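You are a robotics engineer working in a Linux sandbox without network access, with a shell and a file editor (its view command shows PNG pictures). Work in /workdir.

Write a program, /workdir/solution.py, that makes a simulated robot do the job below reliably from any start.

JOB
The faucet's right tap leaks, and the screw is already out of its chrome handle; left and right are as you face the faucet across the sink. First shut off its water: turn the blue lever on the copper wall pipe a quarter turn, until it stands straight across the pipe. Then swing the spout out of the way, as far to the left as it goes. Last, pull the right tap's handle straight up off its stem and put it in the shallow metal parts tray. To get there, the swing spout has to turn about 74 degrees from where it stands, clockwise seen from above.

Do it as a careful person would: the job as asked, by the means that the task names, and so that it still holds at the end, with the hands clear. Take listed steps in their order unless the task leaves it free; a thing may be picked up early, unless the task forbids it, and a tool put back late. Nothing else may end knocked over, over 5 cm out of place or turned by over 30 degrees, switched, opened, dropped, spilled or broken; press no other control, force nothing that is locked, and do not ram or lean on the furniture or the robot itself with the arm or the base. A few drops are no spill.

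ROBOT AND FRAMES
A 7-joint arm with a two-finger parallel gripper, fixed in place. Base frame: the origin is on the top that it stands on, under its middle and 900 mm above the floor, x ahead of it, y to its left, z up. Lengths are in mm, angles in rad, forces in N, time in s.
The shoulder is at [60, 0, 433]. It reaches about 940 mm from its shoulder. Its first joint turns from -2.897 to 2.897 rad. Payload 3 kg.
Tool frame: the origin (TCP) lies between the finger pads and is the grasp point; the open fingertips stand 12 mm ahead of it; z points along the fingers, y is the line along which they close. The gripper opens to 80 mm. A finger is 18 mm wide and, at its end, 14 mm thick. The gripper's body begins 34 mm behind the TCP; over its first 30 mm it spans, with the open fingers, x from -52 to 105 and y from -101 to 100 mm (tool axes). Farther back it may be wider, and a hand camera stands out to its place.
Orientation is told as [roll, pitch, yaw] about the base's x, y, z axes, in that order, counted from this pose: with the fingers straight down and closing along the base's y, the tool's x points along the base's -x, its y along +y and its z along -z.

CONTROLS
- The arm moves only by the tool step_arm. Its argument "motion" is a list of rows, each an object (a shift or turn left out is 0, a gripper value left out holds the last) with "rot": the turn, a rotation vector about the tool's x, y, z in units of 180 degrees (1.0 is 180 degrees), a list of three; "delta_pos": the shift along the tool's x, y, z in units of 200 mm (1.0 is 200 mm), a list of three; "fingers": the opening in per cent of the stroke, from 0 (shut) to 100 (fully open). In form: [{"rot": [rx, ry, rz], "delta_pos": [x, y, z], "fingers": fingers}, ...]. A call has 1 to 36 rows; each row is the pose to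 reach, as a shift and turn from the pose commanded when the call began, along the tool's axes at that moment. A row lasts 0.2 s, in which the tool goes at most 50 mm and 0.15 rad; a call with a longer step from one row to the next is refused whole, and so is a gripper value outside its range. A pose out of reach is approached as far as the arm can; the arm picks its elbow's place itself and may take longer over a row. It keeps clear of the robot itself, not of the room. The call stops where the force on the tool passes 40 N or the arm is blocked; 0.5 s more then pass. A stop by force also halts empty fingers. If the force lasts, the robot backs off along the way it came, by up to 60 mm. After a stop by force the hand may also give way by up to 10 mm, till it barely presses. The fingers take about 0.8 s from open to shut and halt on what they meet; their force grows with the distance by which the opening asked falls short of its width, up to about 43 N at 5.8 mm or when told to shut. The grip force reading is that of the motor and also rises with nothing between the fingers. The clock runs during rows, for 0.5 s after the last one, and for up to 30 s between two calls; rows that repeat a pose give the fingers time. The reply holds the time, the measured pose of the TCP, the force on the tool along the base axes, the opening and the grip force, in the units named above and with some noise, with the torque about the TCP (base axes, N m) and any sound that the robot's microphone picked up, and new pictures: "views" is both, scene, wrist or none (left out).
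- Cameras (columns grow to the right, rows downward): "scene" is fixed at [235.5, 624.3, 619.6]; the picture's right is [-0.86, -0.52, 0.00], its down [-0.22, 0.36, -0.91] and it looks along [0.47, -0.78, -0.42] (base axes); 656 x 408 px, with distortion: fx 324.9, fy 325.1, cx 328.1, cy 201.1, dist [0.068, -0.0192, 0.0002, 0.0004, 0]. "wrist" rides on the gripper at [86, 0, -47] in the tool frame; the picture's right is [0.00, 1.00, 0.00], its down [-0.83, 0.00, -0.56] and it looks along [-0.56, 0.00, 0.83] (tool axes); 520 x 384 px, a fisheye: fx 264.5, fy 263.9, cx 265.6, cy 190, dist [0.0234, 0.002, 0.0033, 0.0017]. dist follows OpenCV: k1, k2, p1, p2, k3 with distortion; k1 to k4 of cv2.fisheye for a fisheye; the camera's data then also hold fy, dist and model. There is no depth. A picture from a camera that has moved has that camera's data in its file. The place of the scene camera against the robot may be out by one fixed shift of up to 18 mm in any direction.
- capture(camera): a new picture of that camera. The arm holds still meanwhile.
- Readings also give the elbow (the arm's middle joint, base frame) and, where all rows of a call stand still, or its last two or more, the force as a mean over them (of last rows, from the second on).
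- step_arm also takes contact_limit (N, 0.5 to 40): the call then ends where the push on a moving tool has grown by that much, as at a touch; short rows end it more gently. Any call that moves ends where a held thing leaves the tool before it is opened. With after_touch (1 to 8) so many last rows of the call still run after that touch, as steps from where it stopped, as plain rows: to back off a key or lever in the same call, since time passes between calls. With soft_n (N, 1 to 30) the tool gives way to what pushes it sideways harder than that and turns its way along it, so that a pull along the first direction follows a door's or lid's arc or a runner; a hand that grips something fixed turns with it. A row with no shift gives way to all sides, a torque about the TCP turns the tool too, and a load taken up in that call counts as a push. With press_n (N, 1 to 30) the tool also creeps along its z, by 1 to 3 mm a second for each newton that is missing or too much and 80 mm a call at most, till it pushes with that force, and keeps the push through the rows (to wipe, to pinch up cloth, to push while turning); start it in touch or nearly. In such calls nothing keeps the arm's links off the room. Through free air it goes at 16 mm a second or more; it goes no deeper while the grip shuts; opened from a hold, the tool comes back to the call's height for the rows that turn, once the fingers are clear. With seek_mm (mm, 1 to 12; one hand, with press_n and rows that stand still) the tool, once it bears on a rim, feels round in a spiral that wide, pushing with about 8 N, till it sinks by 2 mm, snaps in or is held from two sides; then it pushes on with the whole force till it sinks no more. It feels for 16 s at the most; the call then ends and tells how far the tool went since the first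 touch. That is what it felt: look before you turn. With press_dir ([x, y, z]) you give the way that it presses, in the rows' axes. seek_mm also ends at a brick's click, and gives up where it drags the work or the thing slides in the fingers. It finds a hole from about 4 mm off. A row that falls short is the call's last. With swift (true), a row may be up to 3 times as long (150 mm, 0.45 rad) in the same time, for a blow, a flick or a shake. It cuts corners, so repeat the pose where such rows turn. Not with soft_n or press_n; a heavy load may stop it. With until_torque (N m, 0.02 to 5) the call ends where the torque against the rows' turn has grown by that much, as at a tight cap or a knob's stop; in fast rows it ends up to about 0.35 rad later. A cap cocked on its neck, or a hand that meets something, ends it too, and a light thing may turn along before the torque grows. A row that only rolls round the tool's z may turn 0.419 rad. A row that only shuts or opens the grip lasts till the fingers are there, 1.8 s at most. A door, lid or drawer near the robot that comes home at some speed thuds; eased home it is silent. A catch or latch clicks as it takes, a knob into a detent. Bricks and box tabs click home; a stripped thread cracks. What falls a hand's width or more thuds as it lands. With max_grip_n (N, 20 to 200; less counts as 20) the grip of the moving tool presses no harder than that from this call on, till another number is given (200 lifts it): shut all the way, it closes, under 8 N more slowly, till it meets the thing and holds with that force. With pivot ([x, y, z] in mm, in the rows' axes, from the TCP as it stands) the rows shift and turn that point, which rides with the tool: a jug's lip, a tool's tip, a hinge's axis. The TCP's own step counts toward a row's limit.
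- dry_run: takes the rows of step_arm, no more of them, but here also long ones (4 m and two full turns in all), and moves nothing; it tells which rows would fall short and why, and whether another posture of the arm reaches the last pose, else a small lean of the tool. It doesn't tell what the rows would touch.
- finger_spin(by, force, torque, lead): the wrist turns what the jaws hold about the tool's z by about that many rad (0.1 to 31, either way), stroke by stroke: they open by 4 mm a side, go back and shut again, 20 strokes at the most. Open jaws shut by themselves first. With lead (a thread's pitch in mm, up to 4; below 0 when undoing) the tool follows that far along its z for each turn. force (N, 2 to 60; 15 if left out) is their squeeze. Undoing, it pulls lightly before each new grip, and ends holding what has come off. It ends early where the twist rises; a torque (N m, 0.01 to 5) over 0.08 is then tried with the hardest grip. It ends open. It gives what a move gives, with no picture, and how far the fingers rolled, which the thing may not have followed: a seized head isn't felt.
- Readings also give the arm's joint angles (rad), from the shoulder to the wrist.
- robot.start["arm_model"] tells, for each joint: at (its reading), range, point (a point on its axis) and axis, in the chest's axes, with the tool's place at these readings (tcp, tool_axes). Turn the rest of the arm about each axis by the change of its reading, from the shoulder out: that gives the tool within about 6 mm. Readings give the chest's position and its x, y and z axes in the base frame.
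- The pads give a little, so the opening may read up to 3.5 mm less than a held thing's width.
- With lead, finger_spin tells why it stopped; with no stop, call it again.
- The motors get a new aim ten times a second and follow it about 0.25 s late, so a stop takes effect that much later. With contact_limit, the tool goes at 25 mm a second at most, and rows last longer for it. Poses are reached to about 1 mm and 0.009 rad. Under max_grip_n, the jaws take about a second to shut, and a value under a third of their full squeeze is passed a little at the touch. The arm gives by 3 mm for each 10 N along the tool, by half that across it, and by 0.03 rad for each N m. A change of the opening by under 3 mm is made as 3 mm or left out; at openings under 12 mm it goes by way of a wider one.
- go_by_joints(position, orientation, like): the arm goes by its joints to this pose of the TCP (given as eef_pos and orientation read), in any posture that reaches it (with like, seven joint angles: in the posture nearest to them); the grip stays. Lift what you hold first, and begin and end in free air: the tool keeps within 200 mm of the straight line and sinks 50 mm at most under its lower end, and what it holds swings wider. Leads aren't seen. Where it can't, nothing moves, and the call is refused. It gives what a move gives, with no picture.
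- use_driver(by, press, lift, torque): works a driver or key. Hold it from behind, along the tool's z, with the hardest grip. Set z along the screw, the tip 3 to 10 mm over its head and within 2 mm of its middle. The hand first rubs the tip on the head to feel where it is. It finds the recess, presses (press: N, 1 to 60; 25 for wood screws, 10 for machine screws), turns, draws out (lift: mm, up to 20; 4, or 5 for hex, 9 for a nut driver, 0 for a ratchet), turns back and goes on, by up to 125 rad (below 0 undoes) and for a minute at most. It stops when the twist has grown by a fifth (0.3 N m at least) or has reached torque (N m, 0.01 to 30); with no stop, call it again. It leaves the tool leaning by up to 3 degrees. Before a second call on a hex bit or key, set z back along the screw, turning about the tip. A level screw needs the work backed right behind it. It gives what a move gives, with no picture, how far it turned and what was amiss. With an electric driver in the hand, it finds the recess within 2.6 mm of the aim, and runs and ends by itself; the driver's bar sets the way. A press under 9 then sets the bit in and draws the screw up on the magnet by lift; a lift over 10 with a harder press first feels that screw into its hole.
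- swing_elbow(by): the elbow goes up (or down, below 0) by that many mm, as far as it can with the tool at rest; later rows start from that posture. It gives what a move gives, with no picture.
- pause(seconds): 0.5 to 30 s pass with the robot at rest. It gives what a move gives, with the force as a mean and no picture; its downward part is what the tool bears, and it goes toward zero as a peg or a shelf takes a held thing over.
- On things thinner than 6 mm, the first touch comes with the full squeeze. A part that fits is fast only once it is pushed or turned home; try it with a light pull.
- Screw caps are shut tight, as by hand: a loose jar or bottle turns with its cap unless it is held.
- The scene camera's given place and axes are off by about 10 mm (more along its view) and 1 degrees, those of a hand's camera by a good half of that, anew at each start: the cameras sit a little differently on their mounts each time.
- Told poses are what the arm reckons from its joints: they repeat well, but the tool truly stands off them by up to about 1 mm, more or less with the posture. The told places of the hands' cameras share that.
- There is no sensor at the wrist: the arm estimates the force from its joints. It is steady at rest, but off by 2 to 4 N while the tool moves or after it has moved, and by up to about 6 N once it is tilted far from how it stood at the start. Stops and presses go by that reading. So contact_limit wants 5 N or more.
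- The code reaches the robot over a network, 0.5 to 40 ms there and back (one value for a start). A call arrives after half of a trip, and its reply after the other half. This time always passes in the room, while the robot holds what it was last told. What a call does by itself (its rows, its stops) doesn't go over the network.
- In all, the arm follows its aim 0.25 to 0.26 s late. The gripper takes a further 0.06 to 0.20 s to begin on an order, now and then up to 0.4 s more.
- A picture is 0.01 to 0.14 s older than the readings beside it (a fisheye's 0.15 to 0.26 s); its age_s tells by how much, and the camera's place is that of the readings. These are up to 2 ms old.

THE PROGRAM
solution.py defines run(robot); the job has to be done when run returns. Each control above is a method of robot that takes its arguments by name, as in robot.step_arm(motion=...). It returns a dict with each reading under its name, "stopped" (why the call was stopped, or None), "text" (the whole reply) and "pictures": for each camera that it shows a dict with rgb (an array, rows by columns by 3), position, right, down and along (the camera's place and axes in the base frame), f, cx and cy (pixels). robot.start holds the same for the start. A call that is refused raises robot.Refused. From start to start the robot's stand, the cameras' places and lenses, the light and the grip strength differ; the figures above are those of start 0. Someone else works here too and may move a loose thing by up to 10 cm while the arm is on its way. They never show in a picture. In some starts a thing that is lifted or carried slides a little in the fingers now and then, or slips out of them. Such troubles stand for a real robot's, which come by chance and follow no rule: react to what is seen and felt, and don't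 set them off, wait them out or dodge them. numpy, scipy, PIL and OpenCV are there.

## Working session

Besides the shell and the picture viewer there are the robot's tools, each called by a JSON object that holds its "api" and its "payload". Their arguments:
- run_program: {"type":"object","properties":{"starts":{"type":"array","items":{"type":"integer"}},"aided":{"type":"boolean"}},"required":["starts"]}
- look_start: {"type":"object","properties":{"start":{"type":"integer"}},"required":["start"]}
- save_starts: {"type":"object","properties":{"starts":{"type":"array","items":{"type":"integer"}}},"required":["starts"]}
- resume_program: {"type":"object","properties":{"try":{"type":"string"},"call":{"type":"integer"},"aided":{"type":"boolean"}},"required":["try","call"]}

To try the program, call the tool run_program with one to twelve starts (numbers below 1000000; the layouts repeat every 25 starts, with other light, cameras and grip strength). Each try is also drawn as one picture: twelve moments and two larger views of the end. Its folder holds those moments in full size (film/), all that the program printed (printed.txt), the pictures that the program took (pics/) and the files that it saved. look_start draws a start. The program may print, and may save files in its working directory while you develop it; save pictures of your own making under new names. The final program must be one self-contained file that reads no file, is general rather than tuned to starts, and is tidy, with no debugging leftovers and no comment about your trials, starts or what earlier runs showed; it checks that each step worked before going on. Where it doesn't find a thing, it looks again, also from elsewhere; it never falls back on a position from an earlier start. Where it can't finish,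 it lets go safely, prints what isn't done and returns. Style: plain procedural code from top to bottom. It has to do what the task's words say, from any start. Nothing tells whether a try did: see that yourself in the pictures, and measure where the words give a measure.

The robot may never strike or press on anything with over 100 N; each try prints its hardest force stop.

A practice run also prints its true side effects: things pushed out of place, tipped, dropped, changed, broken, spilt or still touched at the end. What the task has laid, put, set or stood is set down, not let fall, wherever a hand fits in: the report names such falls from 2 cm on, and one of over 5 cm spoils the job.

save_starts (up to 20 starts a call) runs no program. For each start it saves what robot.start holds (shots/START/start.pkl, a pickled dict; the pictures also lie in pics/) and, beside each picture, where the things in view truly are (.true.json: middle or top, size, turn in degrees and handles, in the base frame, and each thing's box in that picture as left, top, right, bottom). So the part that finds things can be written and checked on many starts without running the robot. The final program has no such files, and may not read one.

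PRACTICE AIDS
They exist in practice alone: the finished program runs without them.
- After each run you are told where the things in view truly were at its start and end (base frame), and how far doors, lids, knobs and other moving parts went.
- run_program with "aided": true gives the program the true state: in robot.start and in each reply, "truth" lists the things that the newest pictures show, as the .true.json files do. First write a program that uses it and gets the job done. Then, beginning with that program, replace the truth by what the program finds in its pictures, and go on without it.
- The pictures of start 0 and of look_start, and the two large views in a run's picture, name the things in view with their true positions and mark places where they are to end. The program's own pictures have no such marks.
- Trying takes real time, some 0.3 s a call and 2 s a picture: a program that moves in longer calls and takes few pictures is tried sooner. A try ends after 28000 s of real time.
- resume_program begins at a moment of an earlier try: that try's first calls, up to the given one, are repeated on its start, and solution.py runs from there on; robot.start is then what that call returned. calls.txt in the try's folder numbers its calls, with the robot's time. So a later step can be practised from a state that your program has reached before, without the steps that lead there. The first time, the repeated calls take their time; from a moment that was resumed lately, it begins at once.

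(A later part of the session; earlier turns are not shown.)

View /workdir/dev/m_scene_0.png

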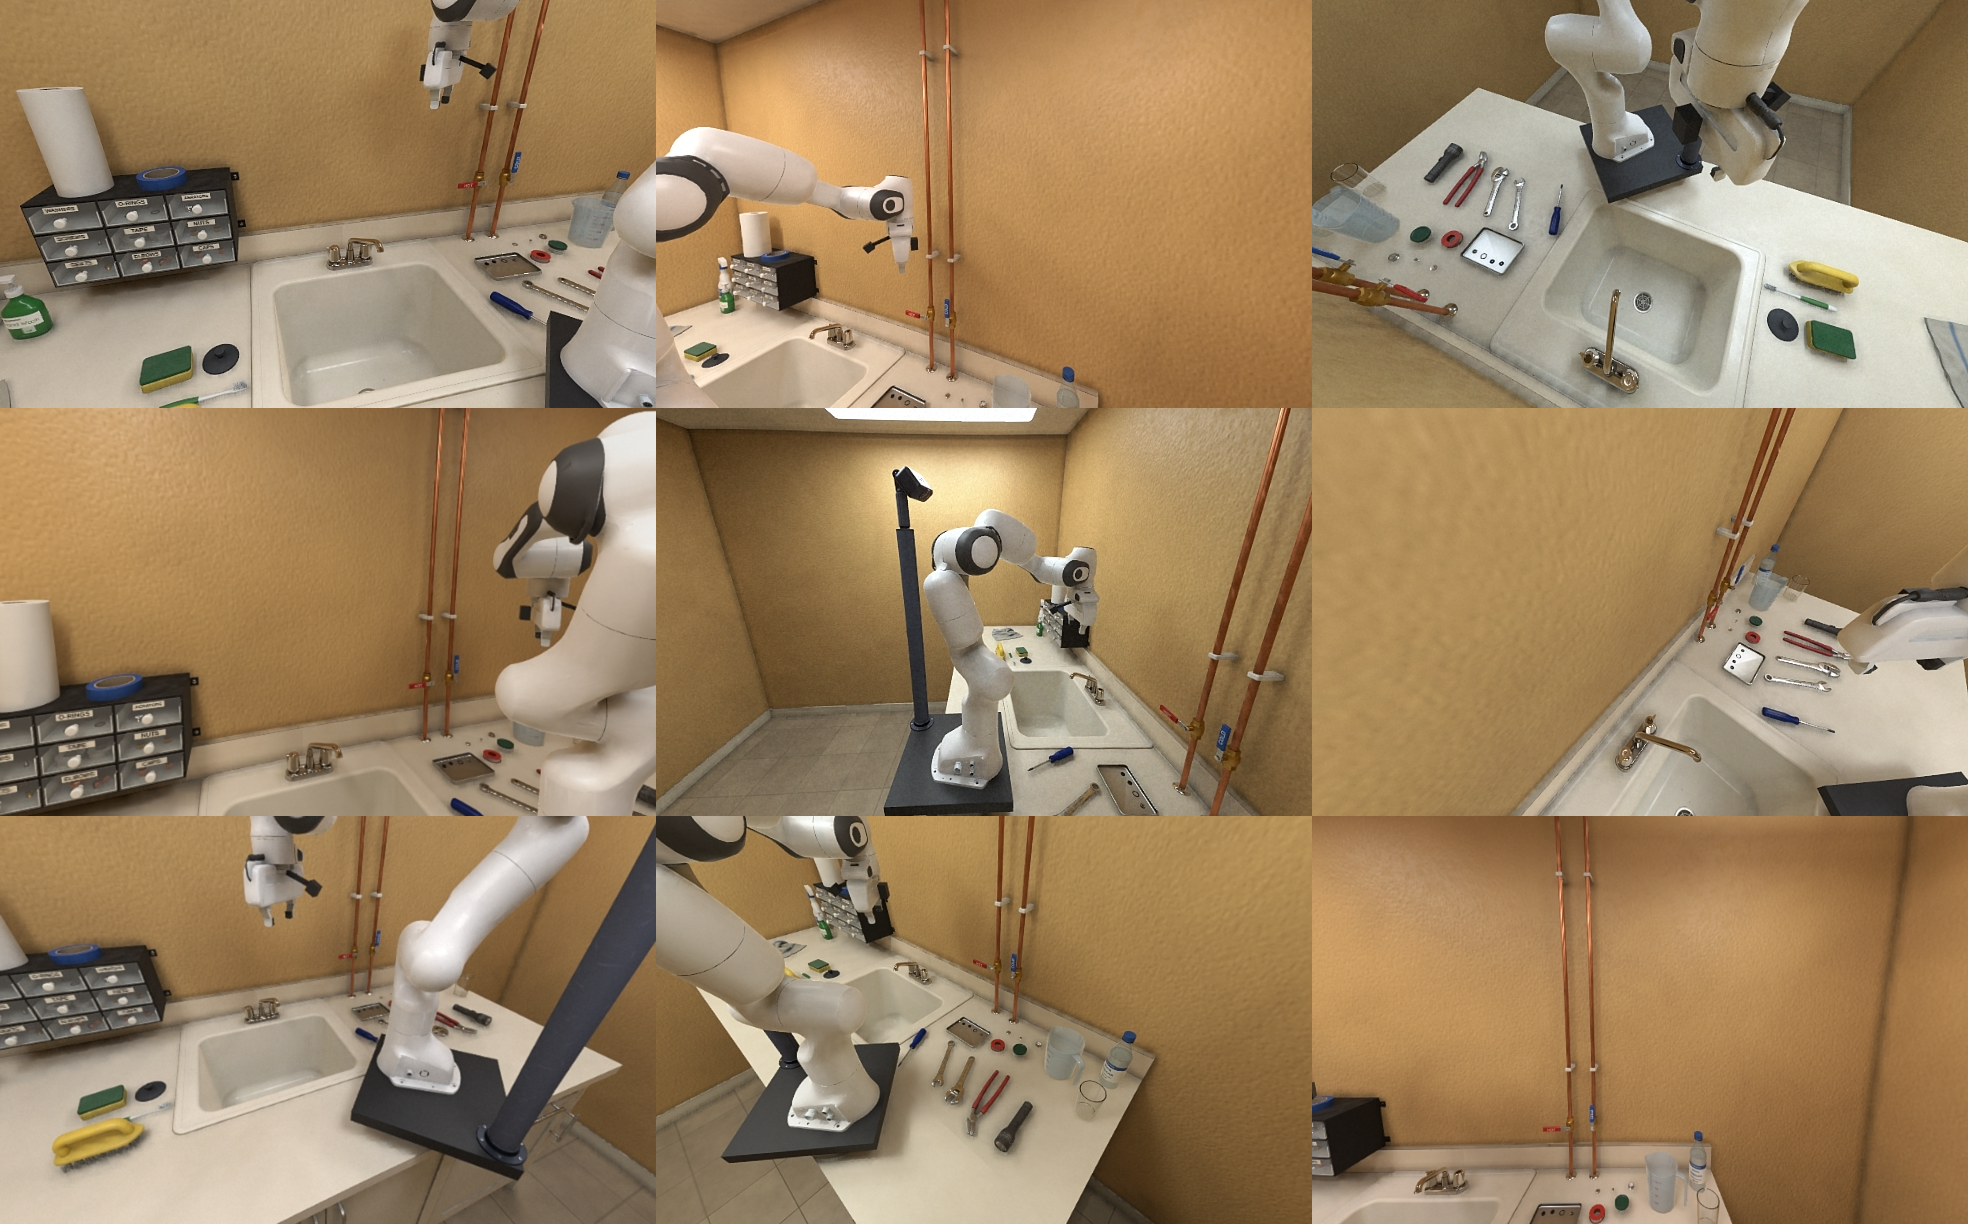

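View /workdir/dev/m_wrist_0.png

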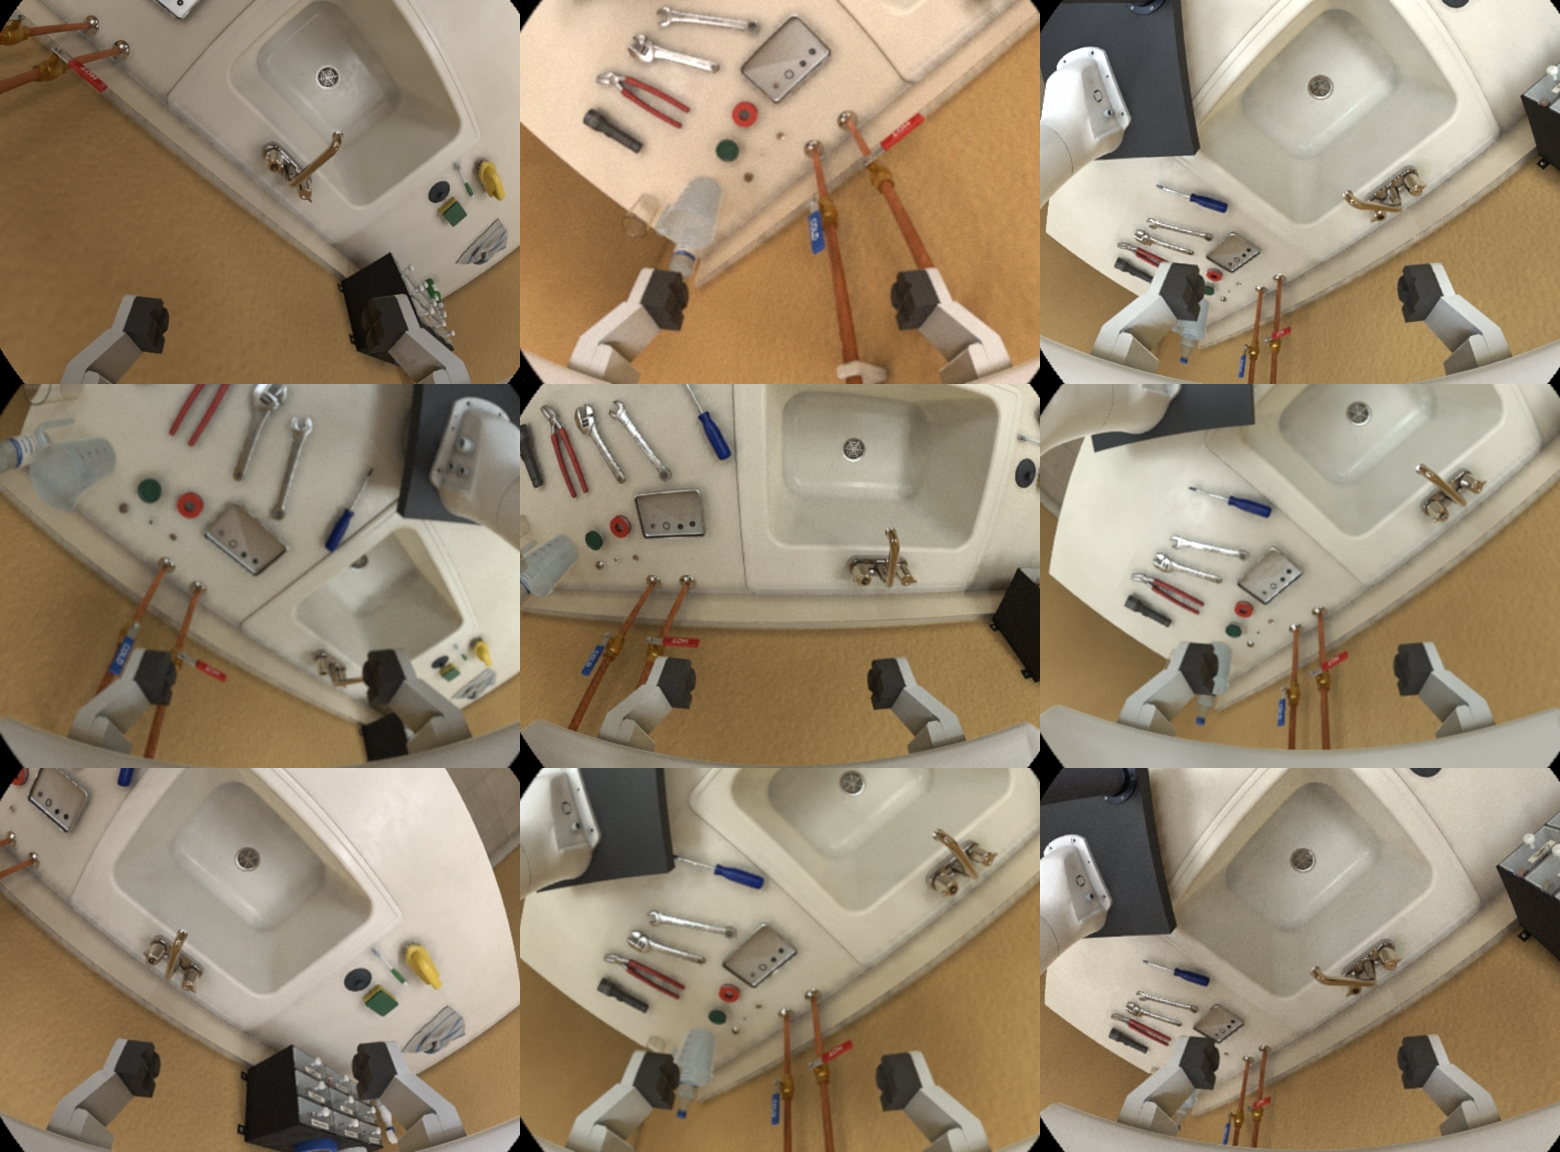

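View /workdir/dev/m_scene_9.png

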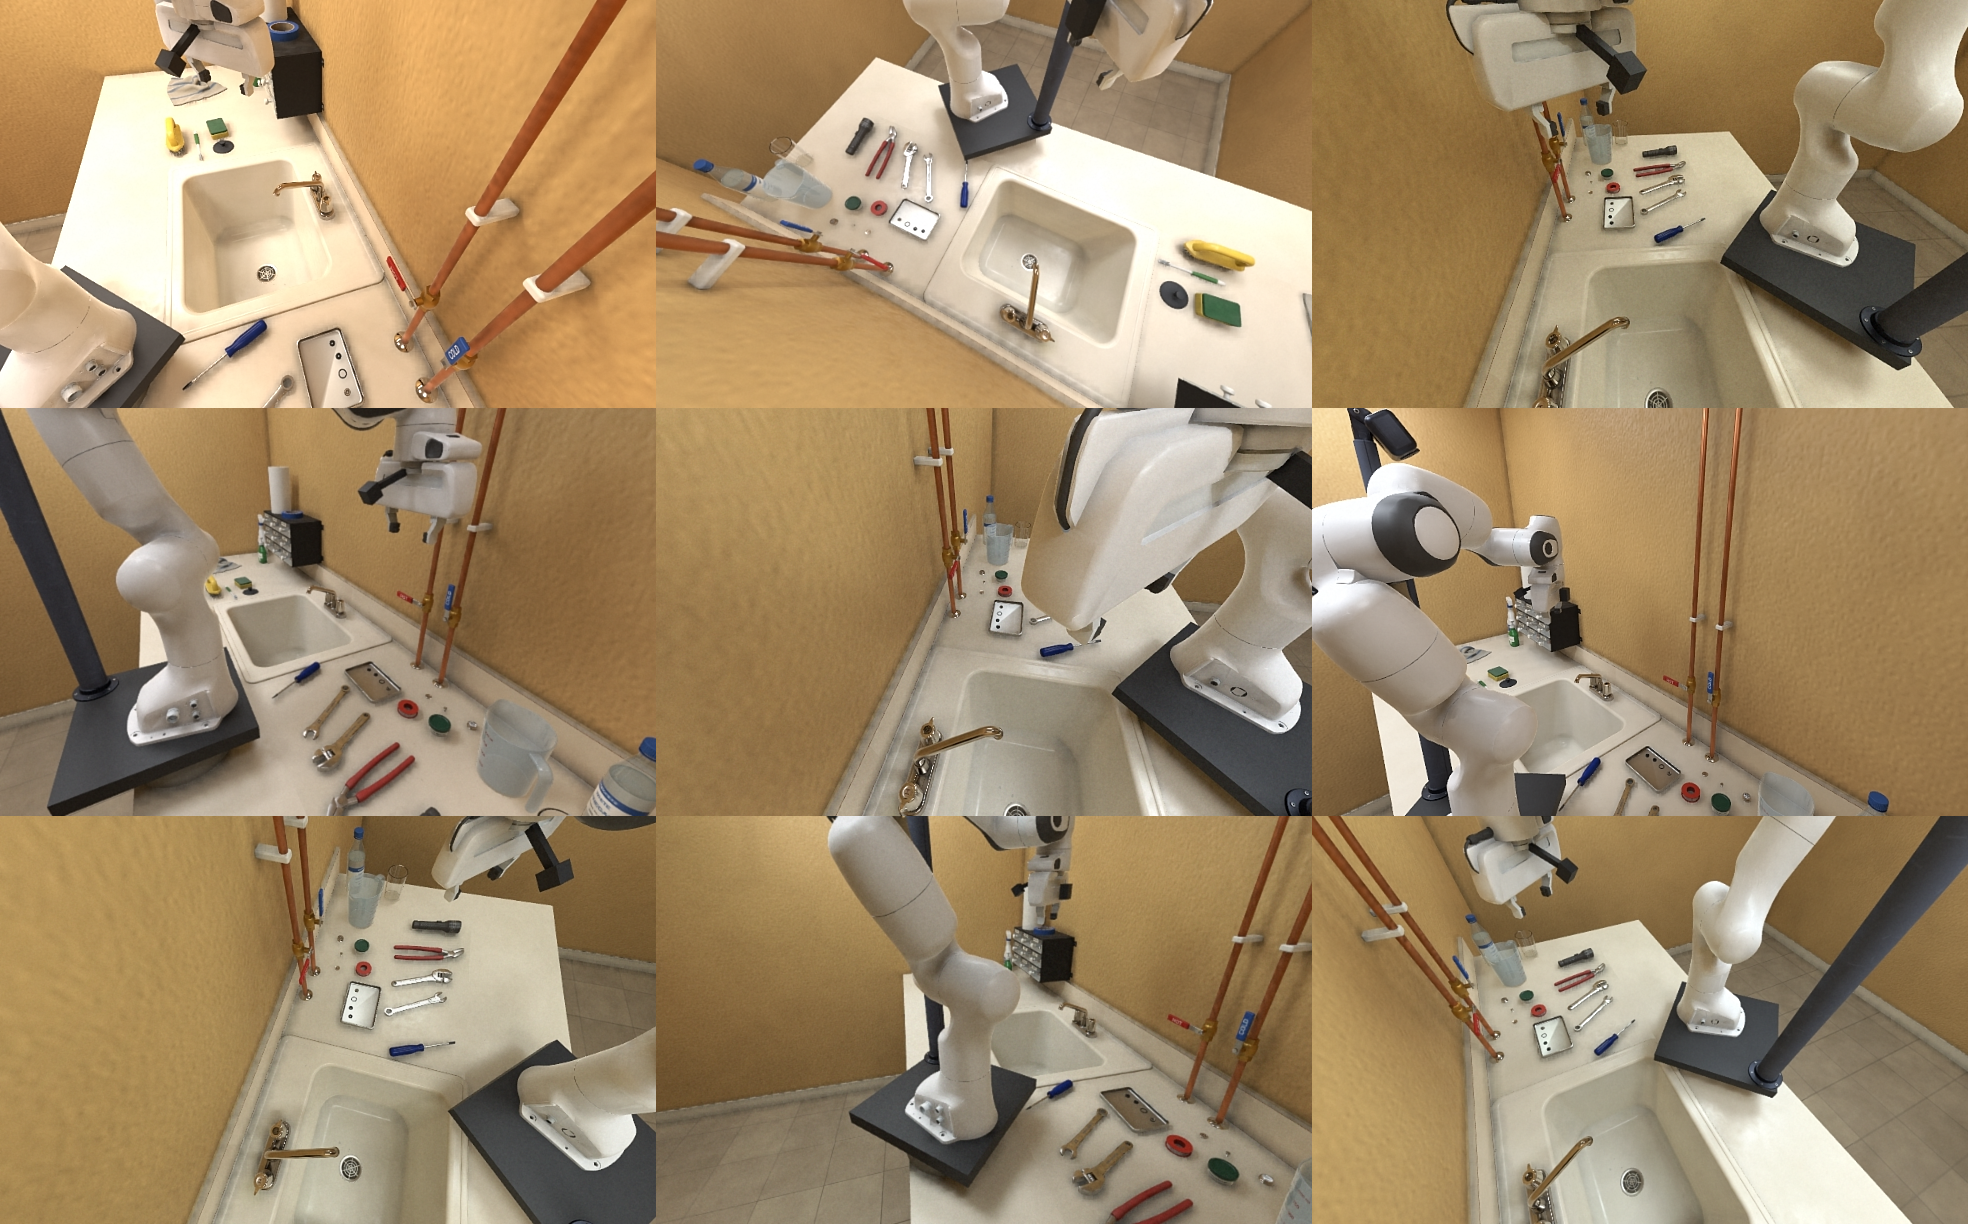

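View /workdir/dev/m_wrist_9.png

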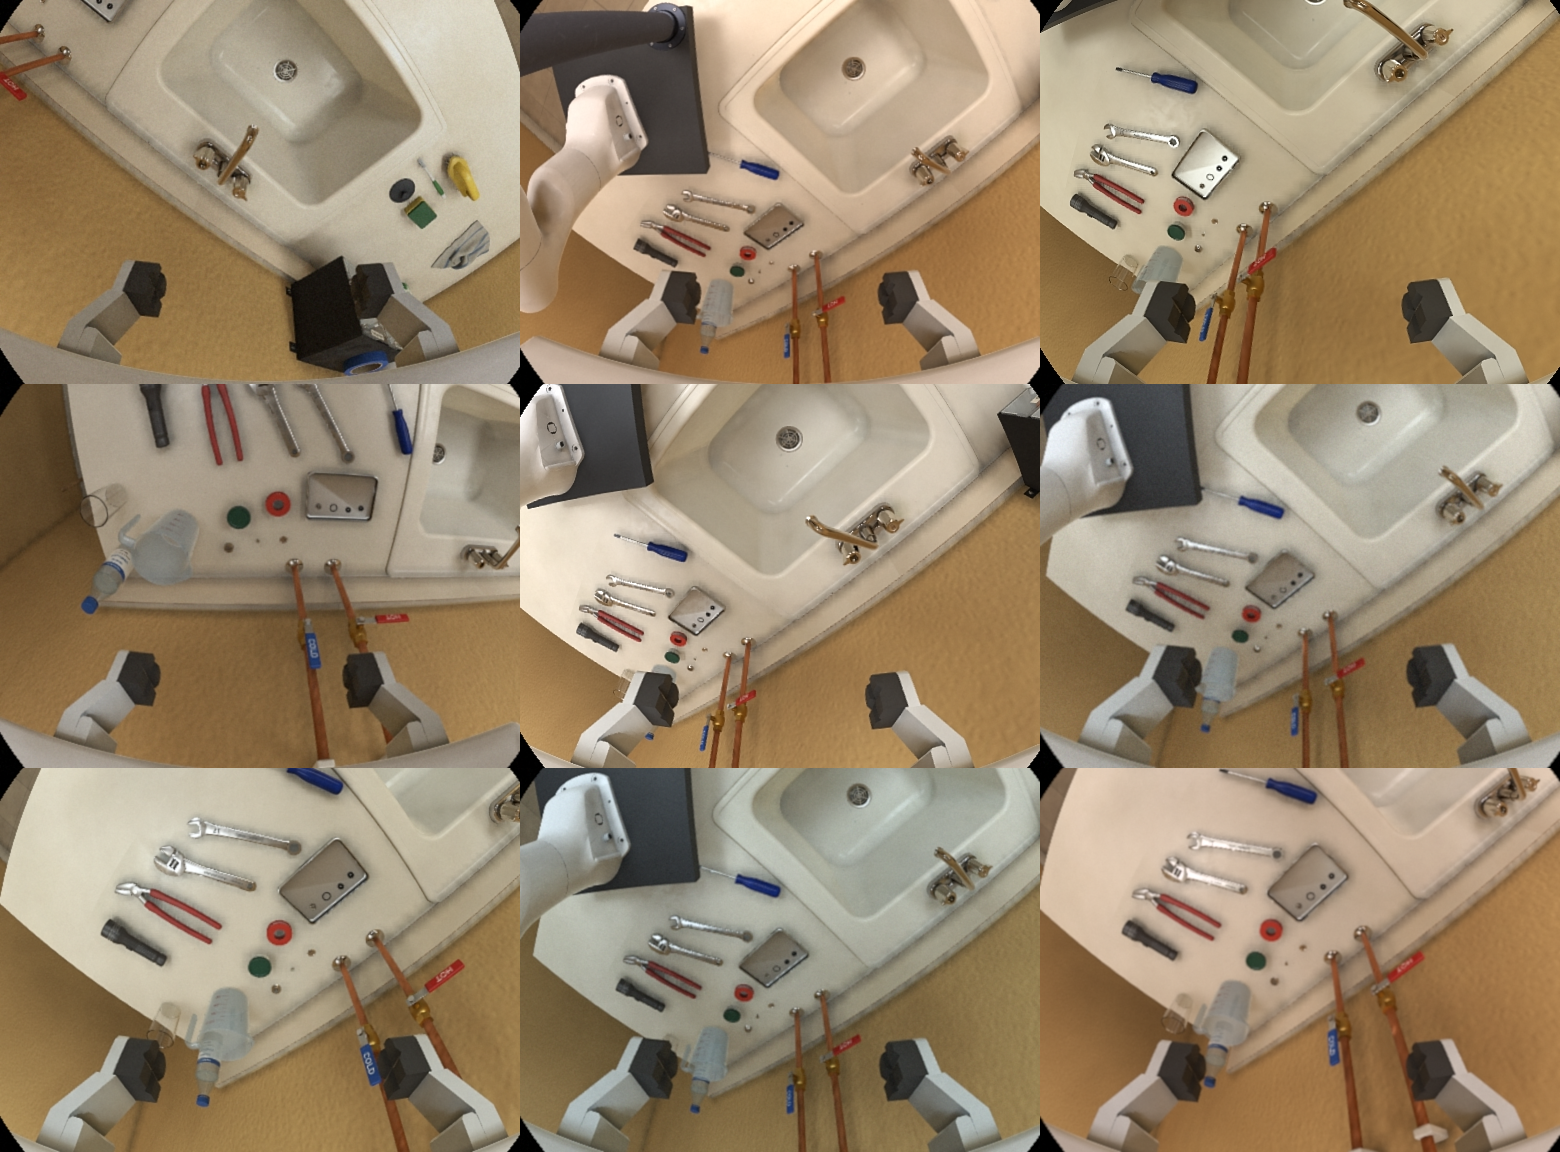

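```bash
cd /workdir && cat > dev/base.py <<'E'
import pickle
import numpy as np
import cv2
from scipy.spatial.transform import Rotation as Rot

R0 = np.diag([-1.0, 1.0, -1.0])
UP = np.array([0, 0, 1.0])
def pose(r):
    return np.array(r["eef_pos"], float), Rot.from_euler("xyz", r["orientation"]).as_matrix() @ R0
def rows_to(p0, Ra, way, fingers=None, step=40.0, turn=0.13):
    rows = []
    p, R = p0, Ra
    for q, Q in way:
        w = Rot.from_matrix(R.T @ Q).as_rotvec()
        n = int(max(1, np.ceil(np.linalg.norm(q - p) / step), np.ceil(np.linalg.norm(w) / turn)))
        for k in range(1, n + 1):
            pk = p + (q - p) * k / n
            Rk = R @ Rot.from_rotvec(w * k / n).as_matrix()
            row = {"rot": (Rot.from_matrix(Ra.T @ Rk).as_rotvec() / np.pi).tolist(), "delta_pos": (Ra.T @ (pk - p0) / 200).tolist()}
            if fingers is not None: row["fingers"] = fingers
            rows.append(row)
        p, R = q, Q
    return rows
def brief(r):
    return f"t={r['t']} p={r['eef_pos']} o={r['orientation']} F={r['force']} T={r['ft_torque']} w={r['width']} gf={r['gripper_force']} q={r['joint angles']} el={r['elbow']} stop={r['stopped']}"
def tool(yaw, tilt, roll=0.0):
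    return Rot.from_euler("z", np.radians(yaw)).as_matrix() @ Rot.from_euler("y", -np.radians(tilt)).as_matrix() @ R0 @ Rot.from_euler("z", np.radians(roll)).as_matrix()
E
cat dev/base.py > solution.py; cat >> solution.py <<'E'
def run(robot):
    r = robot.start
    log = []
    V = [((520,-120,400),0,0),((560,-120,330),0,30),((560,-200,340),30,30),((560,-30,340),-35,30),((600,-120,300),0,56),
         ((520,40,300),0,0),((530,40,170),0,-15),((500,250,300),0,0),
         ((560,450,280),0,0),((640,450,260),0,-10),((520,450,200),0,20),((480,450,160),0,45),((560,330,200),45,15),((600,300,190),70,10),((560,330,260),45,15),((560,560,260),-45,15),((560,560,200),-45,15),((500,400,400),0,0)]
    for q, yaw, tilt in V:
        p, R = pose(r)
        r = robot.step_arm(motion=rows_to(p, R, [(np.array(q, float), tool(yaw, tilt))]), views="wrist")
        print(brief(r))
        log.append(r)
    print(r["text"])
    print(r.keys())
    print(r.get("truth"))
    print(robot.dry_run(motion=[{"delta_pos":[0,0,0.1]},{"delta_pos":[-4,0,0.1]}]))
    pickle.dump(log, open("log.pkl", "wb"))
E
```

```text
(no output)
```

{"api": "run_program", "payload": {"starts": [4], "aided": true}}

```text
start 4: the program ran to its end; ended at 36 s after 19 calls; force stops 0; side effects: none; picture: runs/004_start4/film.png
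truly, at the start (base frame, mm): cold shut-off valve middle [674.0, -120.0, 285.0], turned to 90.0 degrees (shut 0.0, open 90.0); swing spout middle [586.0, 431.0, 121.0], turned to 17.0 degrees (shut -60.0, open 60.0); hot shut-off valve middle [674.0, 35.0, 230.0], turned to -0.0 degrees (shut 0.0, open 90.0)
truly, at the end (base frame, mm): cold shut-off valve middle [674.0, -120.0, 285.0], turned to 90.0 degrees (shut 0.0, open 90.0); swing spout middle [586.0, 431.0, 121.0], turned to 17.0 degrees (shut -60.0, open 60.0); spout outlet middle [506.0, 406.0, 137.0], turned to 0.0 degrees (shut 0.0, open 0.0); hot index cap middle [650.0, 501.0, 76.0], turned 90.0 degrees; cold tap handle middle [650.0, 395.0, 52.0], turned -90.0 degrees; hot tap handle middle [650.0, 505.0, 52.0], turned 90.0 degrees; hot shut-off valve middle [674.0, 35.0, 230.0], turned to -0.0 degrees (shut 0.0, open 90.0)
truly, parts that move: cold shut-off valve turns from 0 (shut) to 90 (open) degrees: 90 at the start, 90 to 90 on the way, 90 at the end; swing spout turns from -60 (shut) to 60 (open) degrees: 17 at the start, 17 to 17 on the way, 17 at the end; hot shut-off valve turns from 0 (shut) to 90 (open) degrees: -0 at the start, -0 to -0 on the way, -0 at the end; spout outlet turns from 0 (shut) to 0 (open) degrees: 0 at the start, 0 to 0 on the way, 0 at the end; aerators drawer slides from 0 (shut) to 115 (open) mm: 0 at the start, 0 to 0 on the way, 0 at the end; nuts drawer slides from 0 (shut) to 115 (open) mm: 0 at the start, 0 to 0 on the way, 0 at the end; caps drawer slides from 0 (shut) to 115 (open) mm: 0 at the start, 0 to 0 on the way, 0 at the end
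.0], 'pivot': [650.0, 450.0, 61.0], 'now': 17.0, 'shut_open': [-60.0, 60.0]}, {'name': 'spout outlet', 'centre': [506.0, 406.0, 137.0], 'moves': 'turns', 'axis': [-0.36, -0.11, -0.93], 'pivot': [507.0, 406.0, 139.0], 'now': 0.0, 'shut_open': [0.0, 0.0]}, {'name': 'hot index cap', 'centre': [650.0, 501.0, 76.0], 'size': [19.0, 18.0, 4.0], 'yaw': 90.0, 'tilt': 0, 'foot_top_z': [74.0, 78.0]}, {'name': 'cold tap handle', 'centre': [650.0, 395.0, 52.0], 'size': [46.0, 38.0, 48.0], 'yaw': -90.0, 'tilt': 0, 'foot_top_z': [29.0, 76.0]}, {'name': 'hot tap handle', 'centre': [650.0, 505.0, 52.0], 'size': [46.0, 38.0, 48.0], 'yaw': 90.0, 'tilt': 0, 'foot_top_z': [29.0, 76.0]}, {'name': 'hot shut-off valve', 'centre': [674.0, 35.0, 230.0], 'handles': [[674.0, 50.0, 230.0]], 'moves': 'turns', 'axis': [1.0, 0.0, 0.0], 'pivot': [677.0, -20.0, 230.0], 'now': -0.0, 'shut_open': [0.0, 90.0]}]
{'stopped': None, 'text': 'would fall short: row 2 (row 2: joint 1 at its end (1 is at the shoulder); short by 677.0 mm and 0.0 rad; no clear posture reaches the last pose from here)', 'would fall short': 'row 2 (row 2: joint 1 at its end (1 is at the shoulder); short by 677.0 mm and 0.0 rad; no clear posture reaches the last pose from here)', 'truth': [{'name': 'cold shut-off valve', 'centre': [674.0, -120.0, 285.0], 'handles': [[674.0, -120.0, 300.0]], 'moves': 'turns', 'axis': [-1.0, 0.0, 0.0], 'pivot': [677.0, -120.0, 230.0], 'now': 90.0, 'shut_open': [0.0, 90.0]}, {'name': 'swing spout', 'centre': [586.0, 431.0, 121.0], 'handles': [[567.0, 425.0, 134.0]], 'moves': 'turns', 'axis': [0.0, 0.0, 1.0], 'pivot': [650.0, 450.0, 61.0], 'now': 17.0, 'shut_open': [-60.0, 60.0]}, {'name': 'spout outlet', 'centre': [506.0, 406.0, 137.0], 'moves': 'turns', 'axis': [-0.36, -0.11, -0.93], 'pivot': [507.0, 406.0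, 139.0], 'now': 0.0, 'shut_open': [0.0, 0.0]}, {'name': 'hot index cap', 'centre': [650.0, 501.0, 76.0], 'size': [19.0, 18.0, 4.0], 'yaw': 90.0, 'tilt': 0, 'foot_top_z': [74.0, 78.0]}, {'name': 'cold tap handle', 'centre': [650.0, 395.0, 52.0], 'size': [46.0, 38.0, 48.0], 'yaw': -90.0, 'tilt': 0, 'foot_top_z': [29.0, 76.0]}, {'name': 'hot tap handle', 'centre': [650.0, 505.0, 52.0], 'size': [46.0, 38.0, 48.0], 'yaw': 90.0, 'tilt': 0, 'foot_top_z': [29.0, 76.0]}, {'name': 'hot shut-off valve', 'centre': [674.0, 35.0, 230.0], 'handles': [[674.0, 50.0, 230.0]], 'moves': 'turns', 'axis': [1.0, 0.0, 0.0], 'pivot': [677.0, -20.0, 230.0], 'now': -0.0, 'shut_open': [0.0, 90.0]}], 'pictures': {}}
```

```bash
cd /workdir && ls runs/004_start4 runs/004_start4/pics; cut -c1-260 runs/004_start4/printed.txt | head -40; cat > dev/mont.py <<'E'
import sys,glob
from PIL import Image,ImageDraw
out=sys.argv[1]; cols=int(sys.argv[2]); fs=sys.argv[3:]
ims=[Image.open(f).convert('RGB') for f in fs]
w=max(i.size[0] for i in ims);h=max(i.size[1] for i in ims)
M=Image.new('RGB',(w*cols,h*((len(ims)+cols-1)//cols)))
for j,im in enumerate(ims):
    ImageDraw.Draw(im).text((3,3),fs[j].split('/')[-1],fill=(255,0,255))
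    M.paste(im,((j%cols)*w,(j//cols)*h))
M.save(out)
E
python3 dev/mont.py dev/a.png 3 $(ls runs/004_start4/pics/*wrist.png | sed -n 2,10p); python3 dev/mont.py dev/b.png 3 $(ls runs/004_start4/pics/*wrist.png | sed -n 11,19p)
```

```text
runs/004_start4:
calls.txt
film
film.png
log.pkl
pics
printed.txt
solution.py

runs/004_start4/pics:
000_scene.json
000_scene.png
000_wrist.json
000_wrist.png
001_wrist.json
001_wrist.png
002_wrist.json
002_wrist.png
004_wrist.json
004_wrist.png
005_wrist.json
005_wrist.png
006_wrist.json
006_wrist.png
008_wrist.json
008_wrist.png
009_wrist.json
009_wrist.png
010_wrist.json
010_wrist.png
012_wrist.json
012_wrist.png
013_wrist.json
013_wrist.png
014_wrist.json
014_wrist.png
015_wrist.json
015_wrist.png
017_wrist.json
017_wrist.png
018_wrist.json
018_wrist.png
019_wrist.json
019_wrist.png
021_wrist.json
021_wrist.png
022_wrist.json
022_wrist.png
023_wrist.json
023_wrist.png
t=3.3 p=[519.6, -118.5, 400.0] o=[0.0, 0.0, 0.0] F=[0.2, -0.2, -0.4] T=[-0.03, 0.12, -0.02] w=80.0 gf=0.1 q=[0.187, -0.199, -0.428, 2.36, -0.101, 0.965, -0.175] el=[76.9, -32.0, 758.0] stop=None
t=5.7 p=[560.6, -122.2, 330.3] o=[0.0, -0.525, -0.004] F=[1.0, -1.8, -0.4] T=[0.28, -0.07, 0.1] w=80.0 gf=0.1 q=[0.48, -0.059, -0.646, 2.602, 0.639, 0.086, -0.796] el=[125.0, -22.0, 752.1] stop=None
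t=7.4 p=[559.6, -199.6, 339.5] o=[0.002, -0.52, 0.526] F=[-0.7, -0.6, 1.0] T=[0.12, -0.06, 0.14] w=80.0 gf=0.1 q=[0.586, 0.033, -1.028, 2.375, 0.855, 0.613, -1.646] el=[142.9, -29.9, 746.9] stop=None
t=10.6 p=[559.9, -29.4, 340.0] o=[0.005, -0.525, -0.614] F=[0.1, -0.2, -0.3] T=[-0.03, -0.08, 0.12] w=80.0 gf=0.1 q=[-0.379, -0.117, 0.295, 2.583, -0.833, 0.302, 1.293] el=[107.1, 7.1, 755.8] stop=None
t=14.6 p=[600.7, -120.3, 299.9] o=[-0.006, -0.979, 0.007] F=[-0.3, 1.3, -0.6] T=[-0.08, -0.11, -0.15] w=80.0 gf=0.0 q=[1.386, -0.96, -1.792, 2.354, -2.602, 0.361, 1.6] el=[90.1, -278.9, 598.9] stop=None
t=16.7 p=[519.2, 40.5, 300.2] o=[0.002, 0.003, -0.002] F=[0.0, -3.1, 1.2] T=[0.35, 0.11, -0.05] w=80.0 gf=0.0 q=[1.585, -0.585, -1.503, 2.454, -0.775, 0.902, 0.642] el=[144.9, -169.0, 700.1] stop=None
t=18.8 p=[530.7, 39.5, 171.1] o=[0.0, 0.262, -0.002] F=[-1.3, -1.9, 1.5] T=[0.03, -0.06, -0.22] w=80.0 gf=0.0 q=[2.112, -0.787, -2.063, 2.234, -0.84, 0.995, 0.651] el=[252.0, -178.1, 627.9] stop=None
t=20.9 p=[499.2, 250.1, 299.7] o=[-0.002, 0.0, 0.002] F=[-0.6, -2.0, 0.2] T=[0.02, -0.06, -0.03] w=80.0 gf=0.0 q=[2.234, -0.548, -1.689, 2.313, -0.723, 0.901, 1.025] el=[230.7, -86.1, 698.1] stop=None
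t=23.0 p=[556.2, 438.6, 280.9] o=[-0.003, -0.003, 0.002] F=[-0.5, -0.8, 1.7] T=[0.06, 0.05, -0.07] w=80.0 gf=0.0 q=[2.859, -1.4, -1.587, 1.658, -1.407, 1.543, 1.37] el=[382.1, -8.0, 486.0] stop=None
t=23.8 p=[558.6, 437.5, 281.5] o=[0.002, 0.002, -0.004] F=[-0.8, -0.7, 0.9] T=[0.03, -0.06, -0.02] w=80.0 gf=0.1 q=[2.857, -1.379, -1.602, 1.653, -1.381, 1.524, 1.365] el=[381.1, -8.0, 491.0] stop=None
t=24.9 p=[520.5, 449.4, 199.3] o=[0.005, -0.351, -0.003] F=[-1.3, -1.7, -0.1] T=[0.23, -0.04, 0.0] w=80.0 gf=0.1 q=[2.847, -1.344, -1.778, 1.923, -1.787, 1.318, 1.682] el=[382.1, -13.1, 486.9] stop=None
t=26.2 p=[479.8, 450.0, 159.9] o=[-0.007, -0.783, 0.011] F=[2.3, 0.7, 0.5] T=[-0.08, 0.0, 0.01] w=80.0 gf=0.0 q=[2.855, -1.545, -1.815, 2.143, -2.424, 1.616, 1.927] el=[386.1, -13.0, 421.9] stop=None
t=28.6 p=[559.2, 330.3, 201.2] o=[0.005, -0.265, 0.784] F=[0.3, -0.4, 1.0] T=[0.09, 0.05, 0.13] w=80.0 gf=0.2 q=[2.426, -1.452, -1.735, 2.093, -1.703, 1.147, 0.628] el=[351.1, -146.0, 457.0] stop=None
t=29.9 p=[599.6, 299.8, 189.3] o=[0.0, -0.174, 1.222] F=[-2.3, 0.1, 1.5] T=[-0.12, -0.18, -0.18] w=80.0 gf=0.0 q=[2.44, -1.456, -1.752, 1.943, -1.527, 1.187, 0.005] el=[353.0, -142.0, 454.8] stop=None
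t=31.3 p=[560.7, 330.7, 260.0] o=[-0.009, -0.262, 0.786] F=[-0.1, -1.6, -0.5] T=[0.15, -0.1, -0.08] w=80.0 gf=0.1 q=[2.414, -1.353, -1.646, 2.101, -1.576, 1.185, 0.611] el=[346.1, -144.9, 496.0] stop=None
t=33.4 p=[559.6, 451.4, 259.9] o=[-0.001, -0.257, -0.05] F=[0.0, -1.2, -0.5] T=[0.08, -0.06, 0.02] w=80.0 gf=0.1 q=[2.857, -1.484, -1.573, 1.77, -1.742, 1.545, 1.541] el=[385.0, -8.9, 460.0] stop=None
t=34.2 p=[560.6, 451.2, 260.0] o=[-0.002, -0.257, -0.049] F=[0.4, -1.2, 0.5] T=[0.0, 0.01, 0.02] w=80.0 gf=0.0 q=[2.859, -1.484, -1.574, 1.768, -1.742, 1.543, 1.539] el=[385.0, -8.9, 460.0] stop=None
t=35.7 p=[498.7, 399.5, 400.0] o=[-0.002, -0.005, 0.0] F=[0.2, -2.5, 1.4] T=[0.28, 0.06, -0.16] w=80.0 gf=0.1 q=[2.717, -1.356, -1.328, 1.841, -1.302, 1.742, 1.466] el=[371.1, -52.2, 520.0] stop=None
t: 35.7
eef_pos: [498.7, 399.5, 400.0]
orientation: [-0.002, -0.005, 0.0]
force: [0.2, -2.5, 1.4]
ft_torque: [0.28, 0.06, -0.16]
width: 80.0
gripper_force: 0.1
joint angles: [2.717, -1.356, -1.328, 1.841, -1.302, 1.742, 1.466]
elbow: [371.1, -52.2, 520.0]
joints allow a turn about the tool's z of: [1.047, -5.061]
chest position: [0.1, 0.1, 433.0]
chest axes: [[1.0, 0.0, 0.0], [0.0, 1.0, 0.0], [0.0, 0.0, 1.0]]
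dict_keys(['stopped', 'text', 't', 'eef_pos', 'orientation', 'force', 'ft_torque', 'width', 'gripper_force', 'joint angles', 'elbow', "joints allow a turn about the tool's z of", 'chest position', 'chest axes', 'truth', 'pictures'])
[{'name': 'cold shut-off valve', 'centre': [674.0, -120.0, 285.0], 'handles': [[674.0, -120.0, 300.0]], 'moves': 'turns', 'axis': [-1.0, 0.0, 0.0], 'pivot': [677.0, -120.0, 230.0], 'now': 90.0, 'shut_open': [0.0, 90.0]}, {'name': 'swing spout', 'centre': [586.
{'stopped': None, 'text': 'would fall short: row 2 (row 2: joint 1 at its end (1 is at the shoulder); short by 677.0 mm and 0.0 rad; no clear posture reaches the last pose from here)', 'would fall short': 'row 2 (row 2: joint 1 at its end (1 is at the shoulder
```

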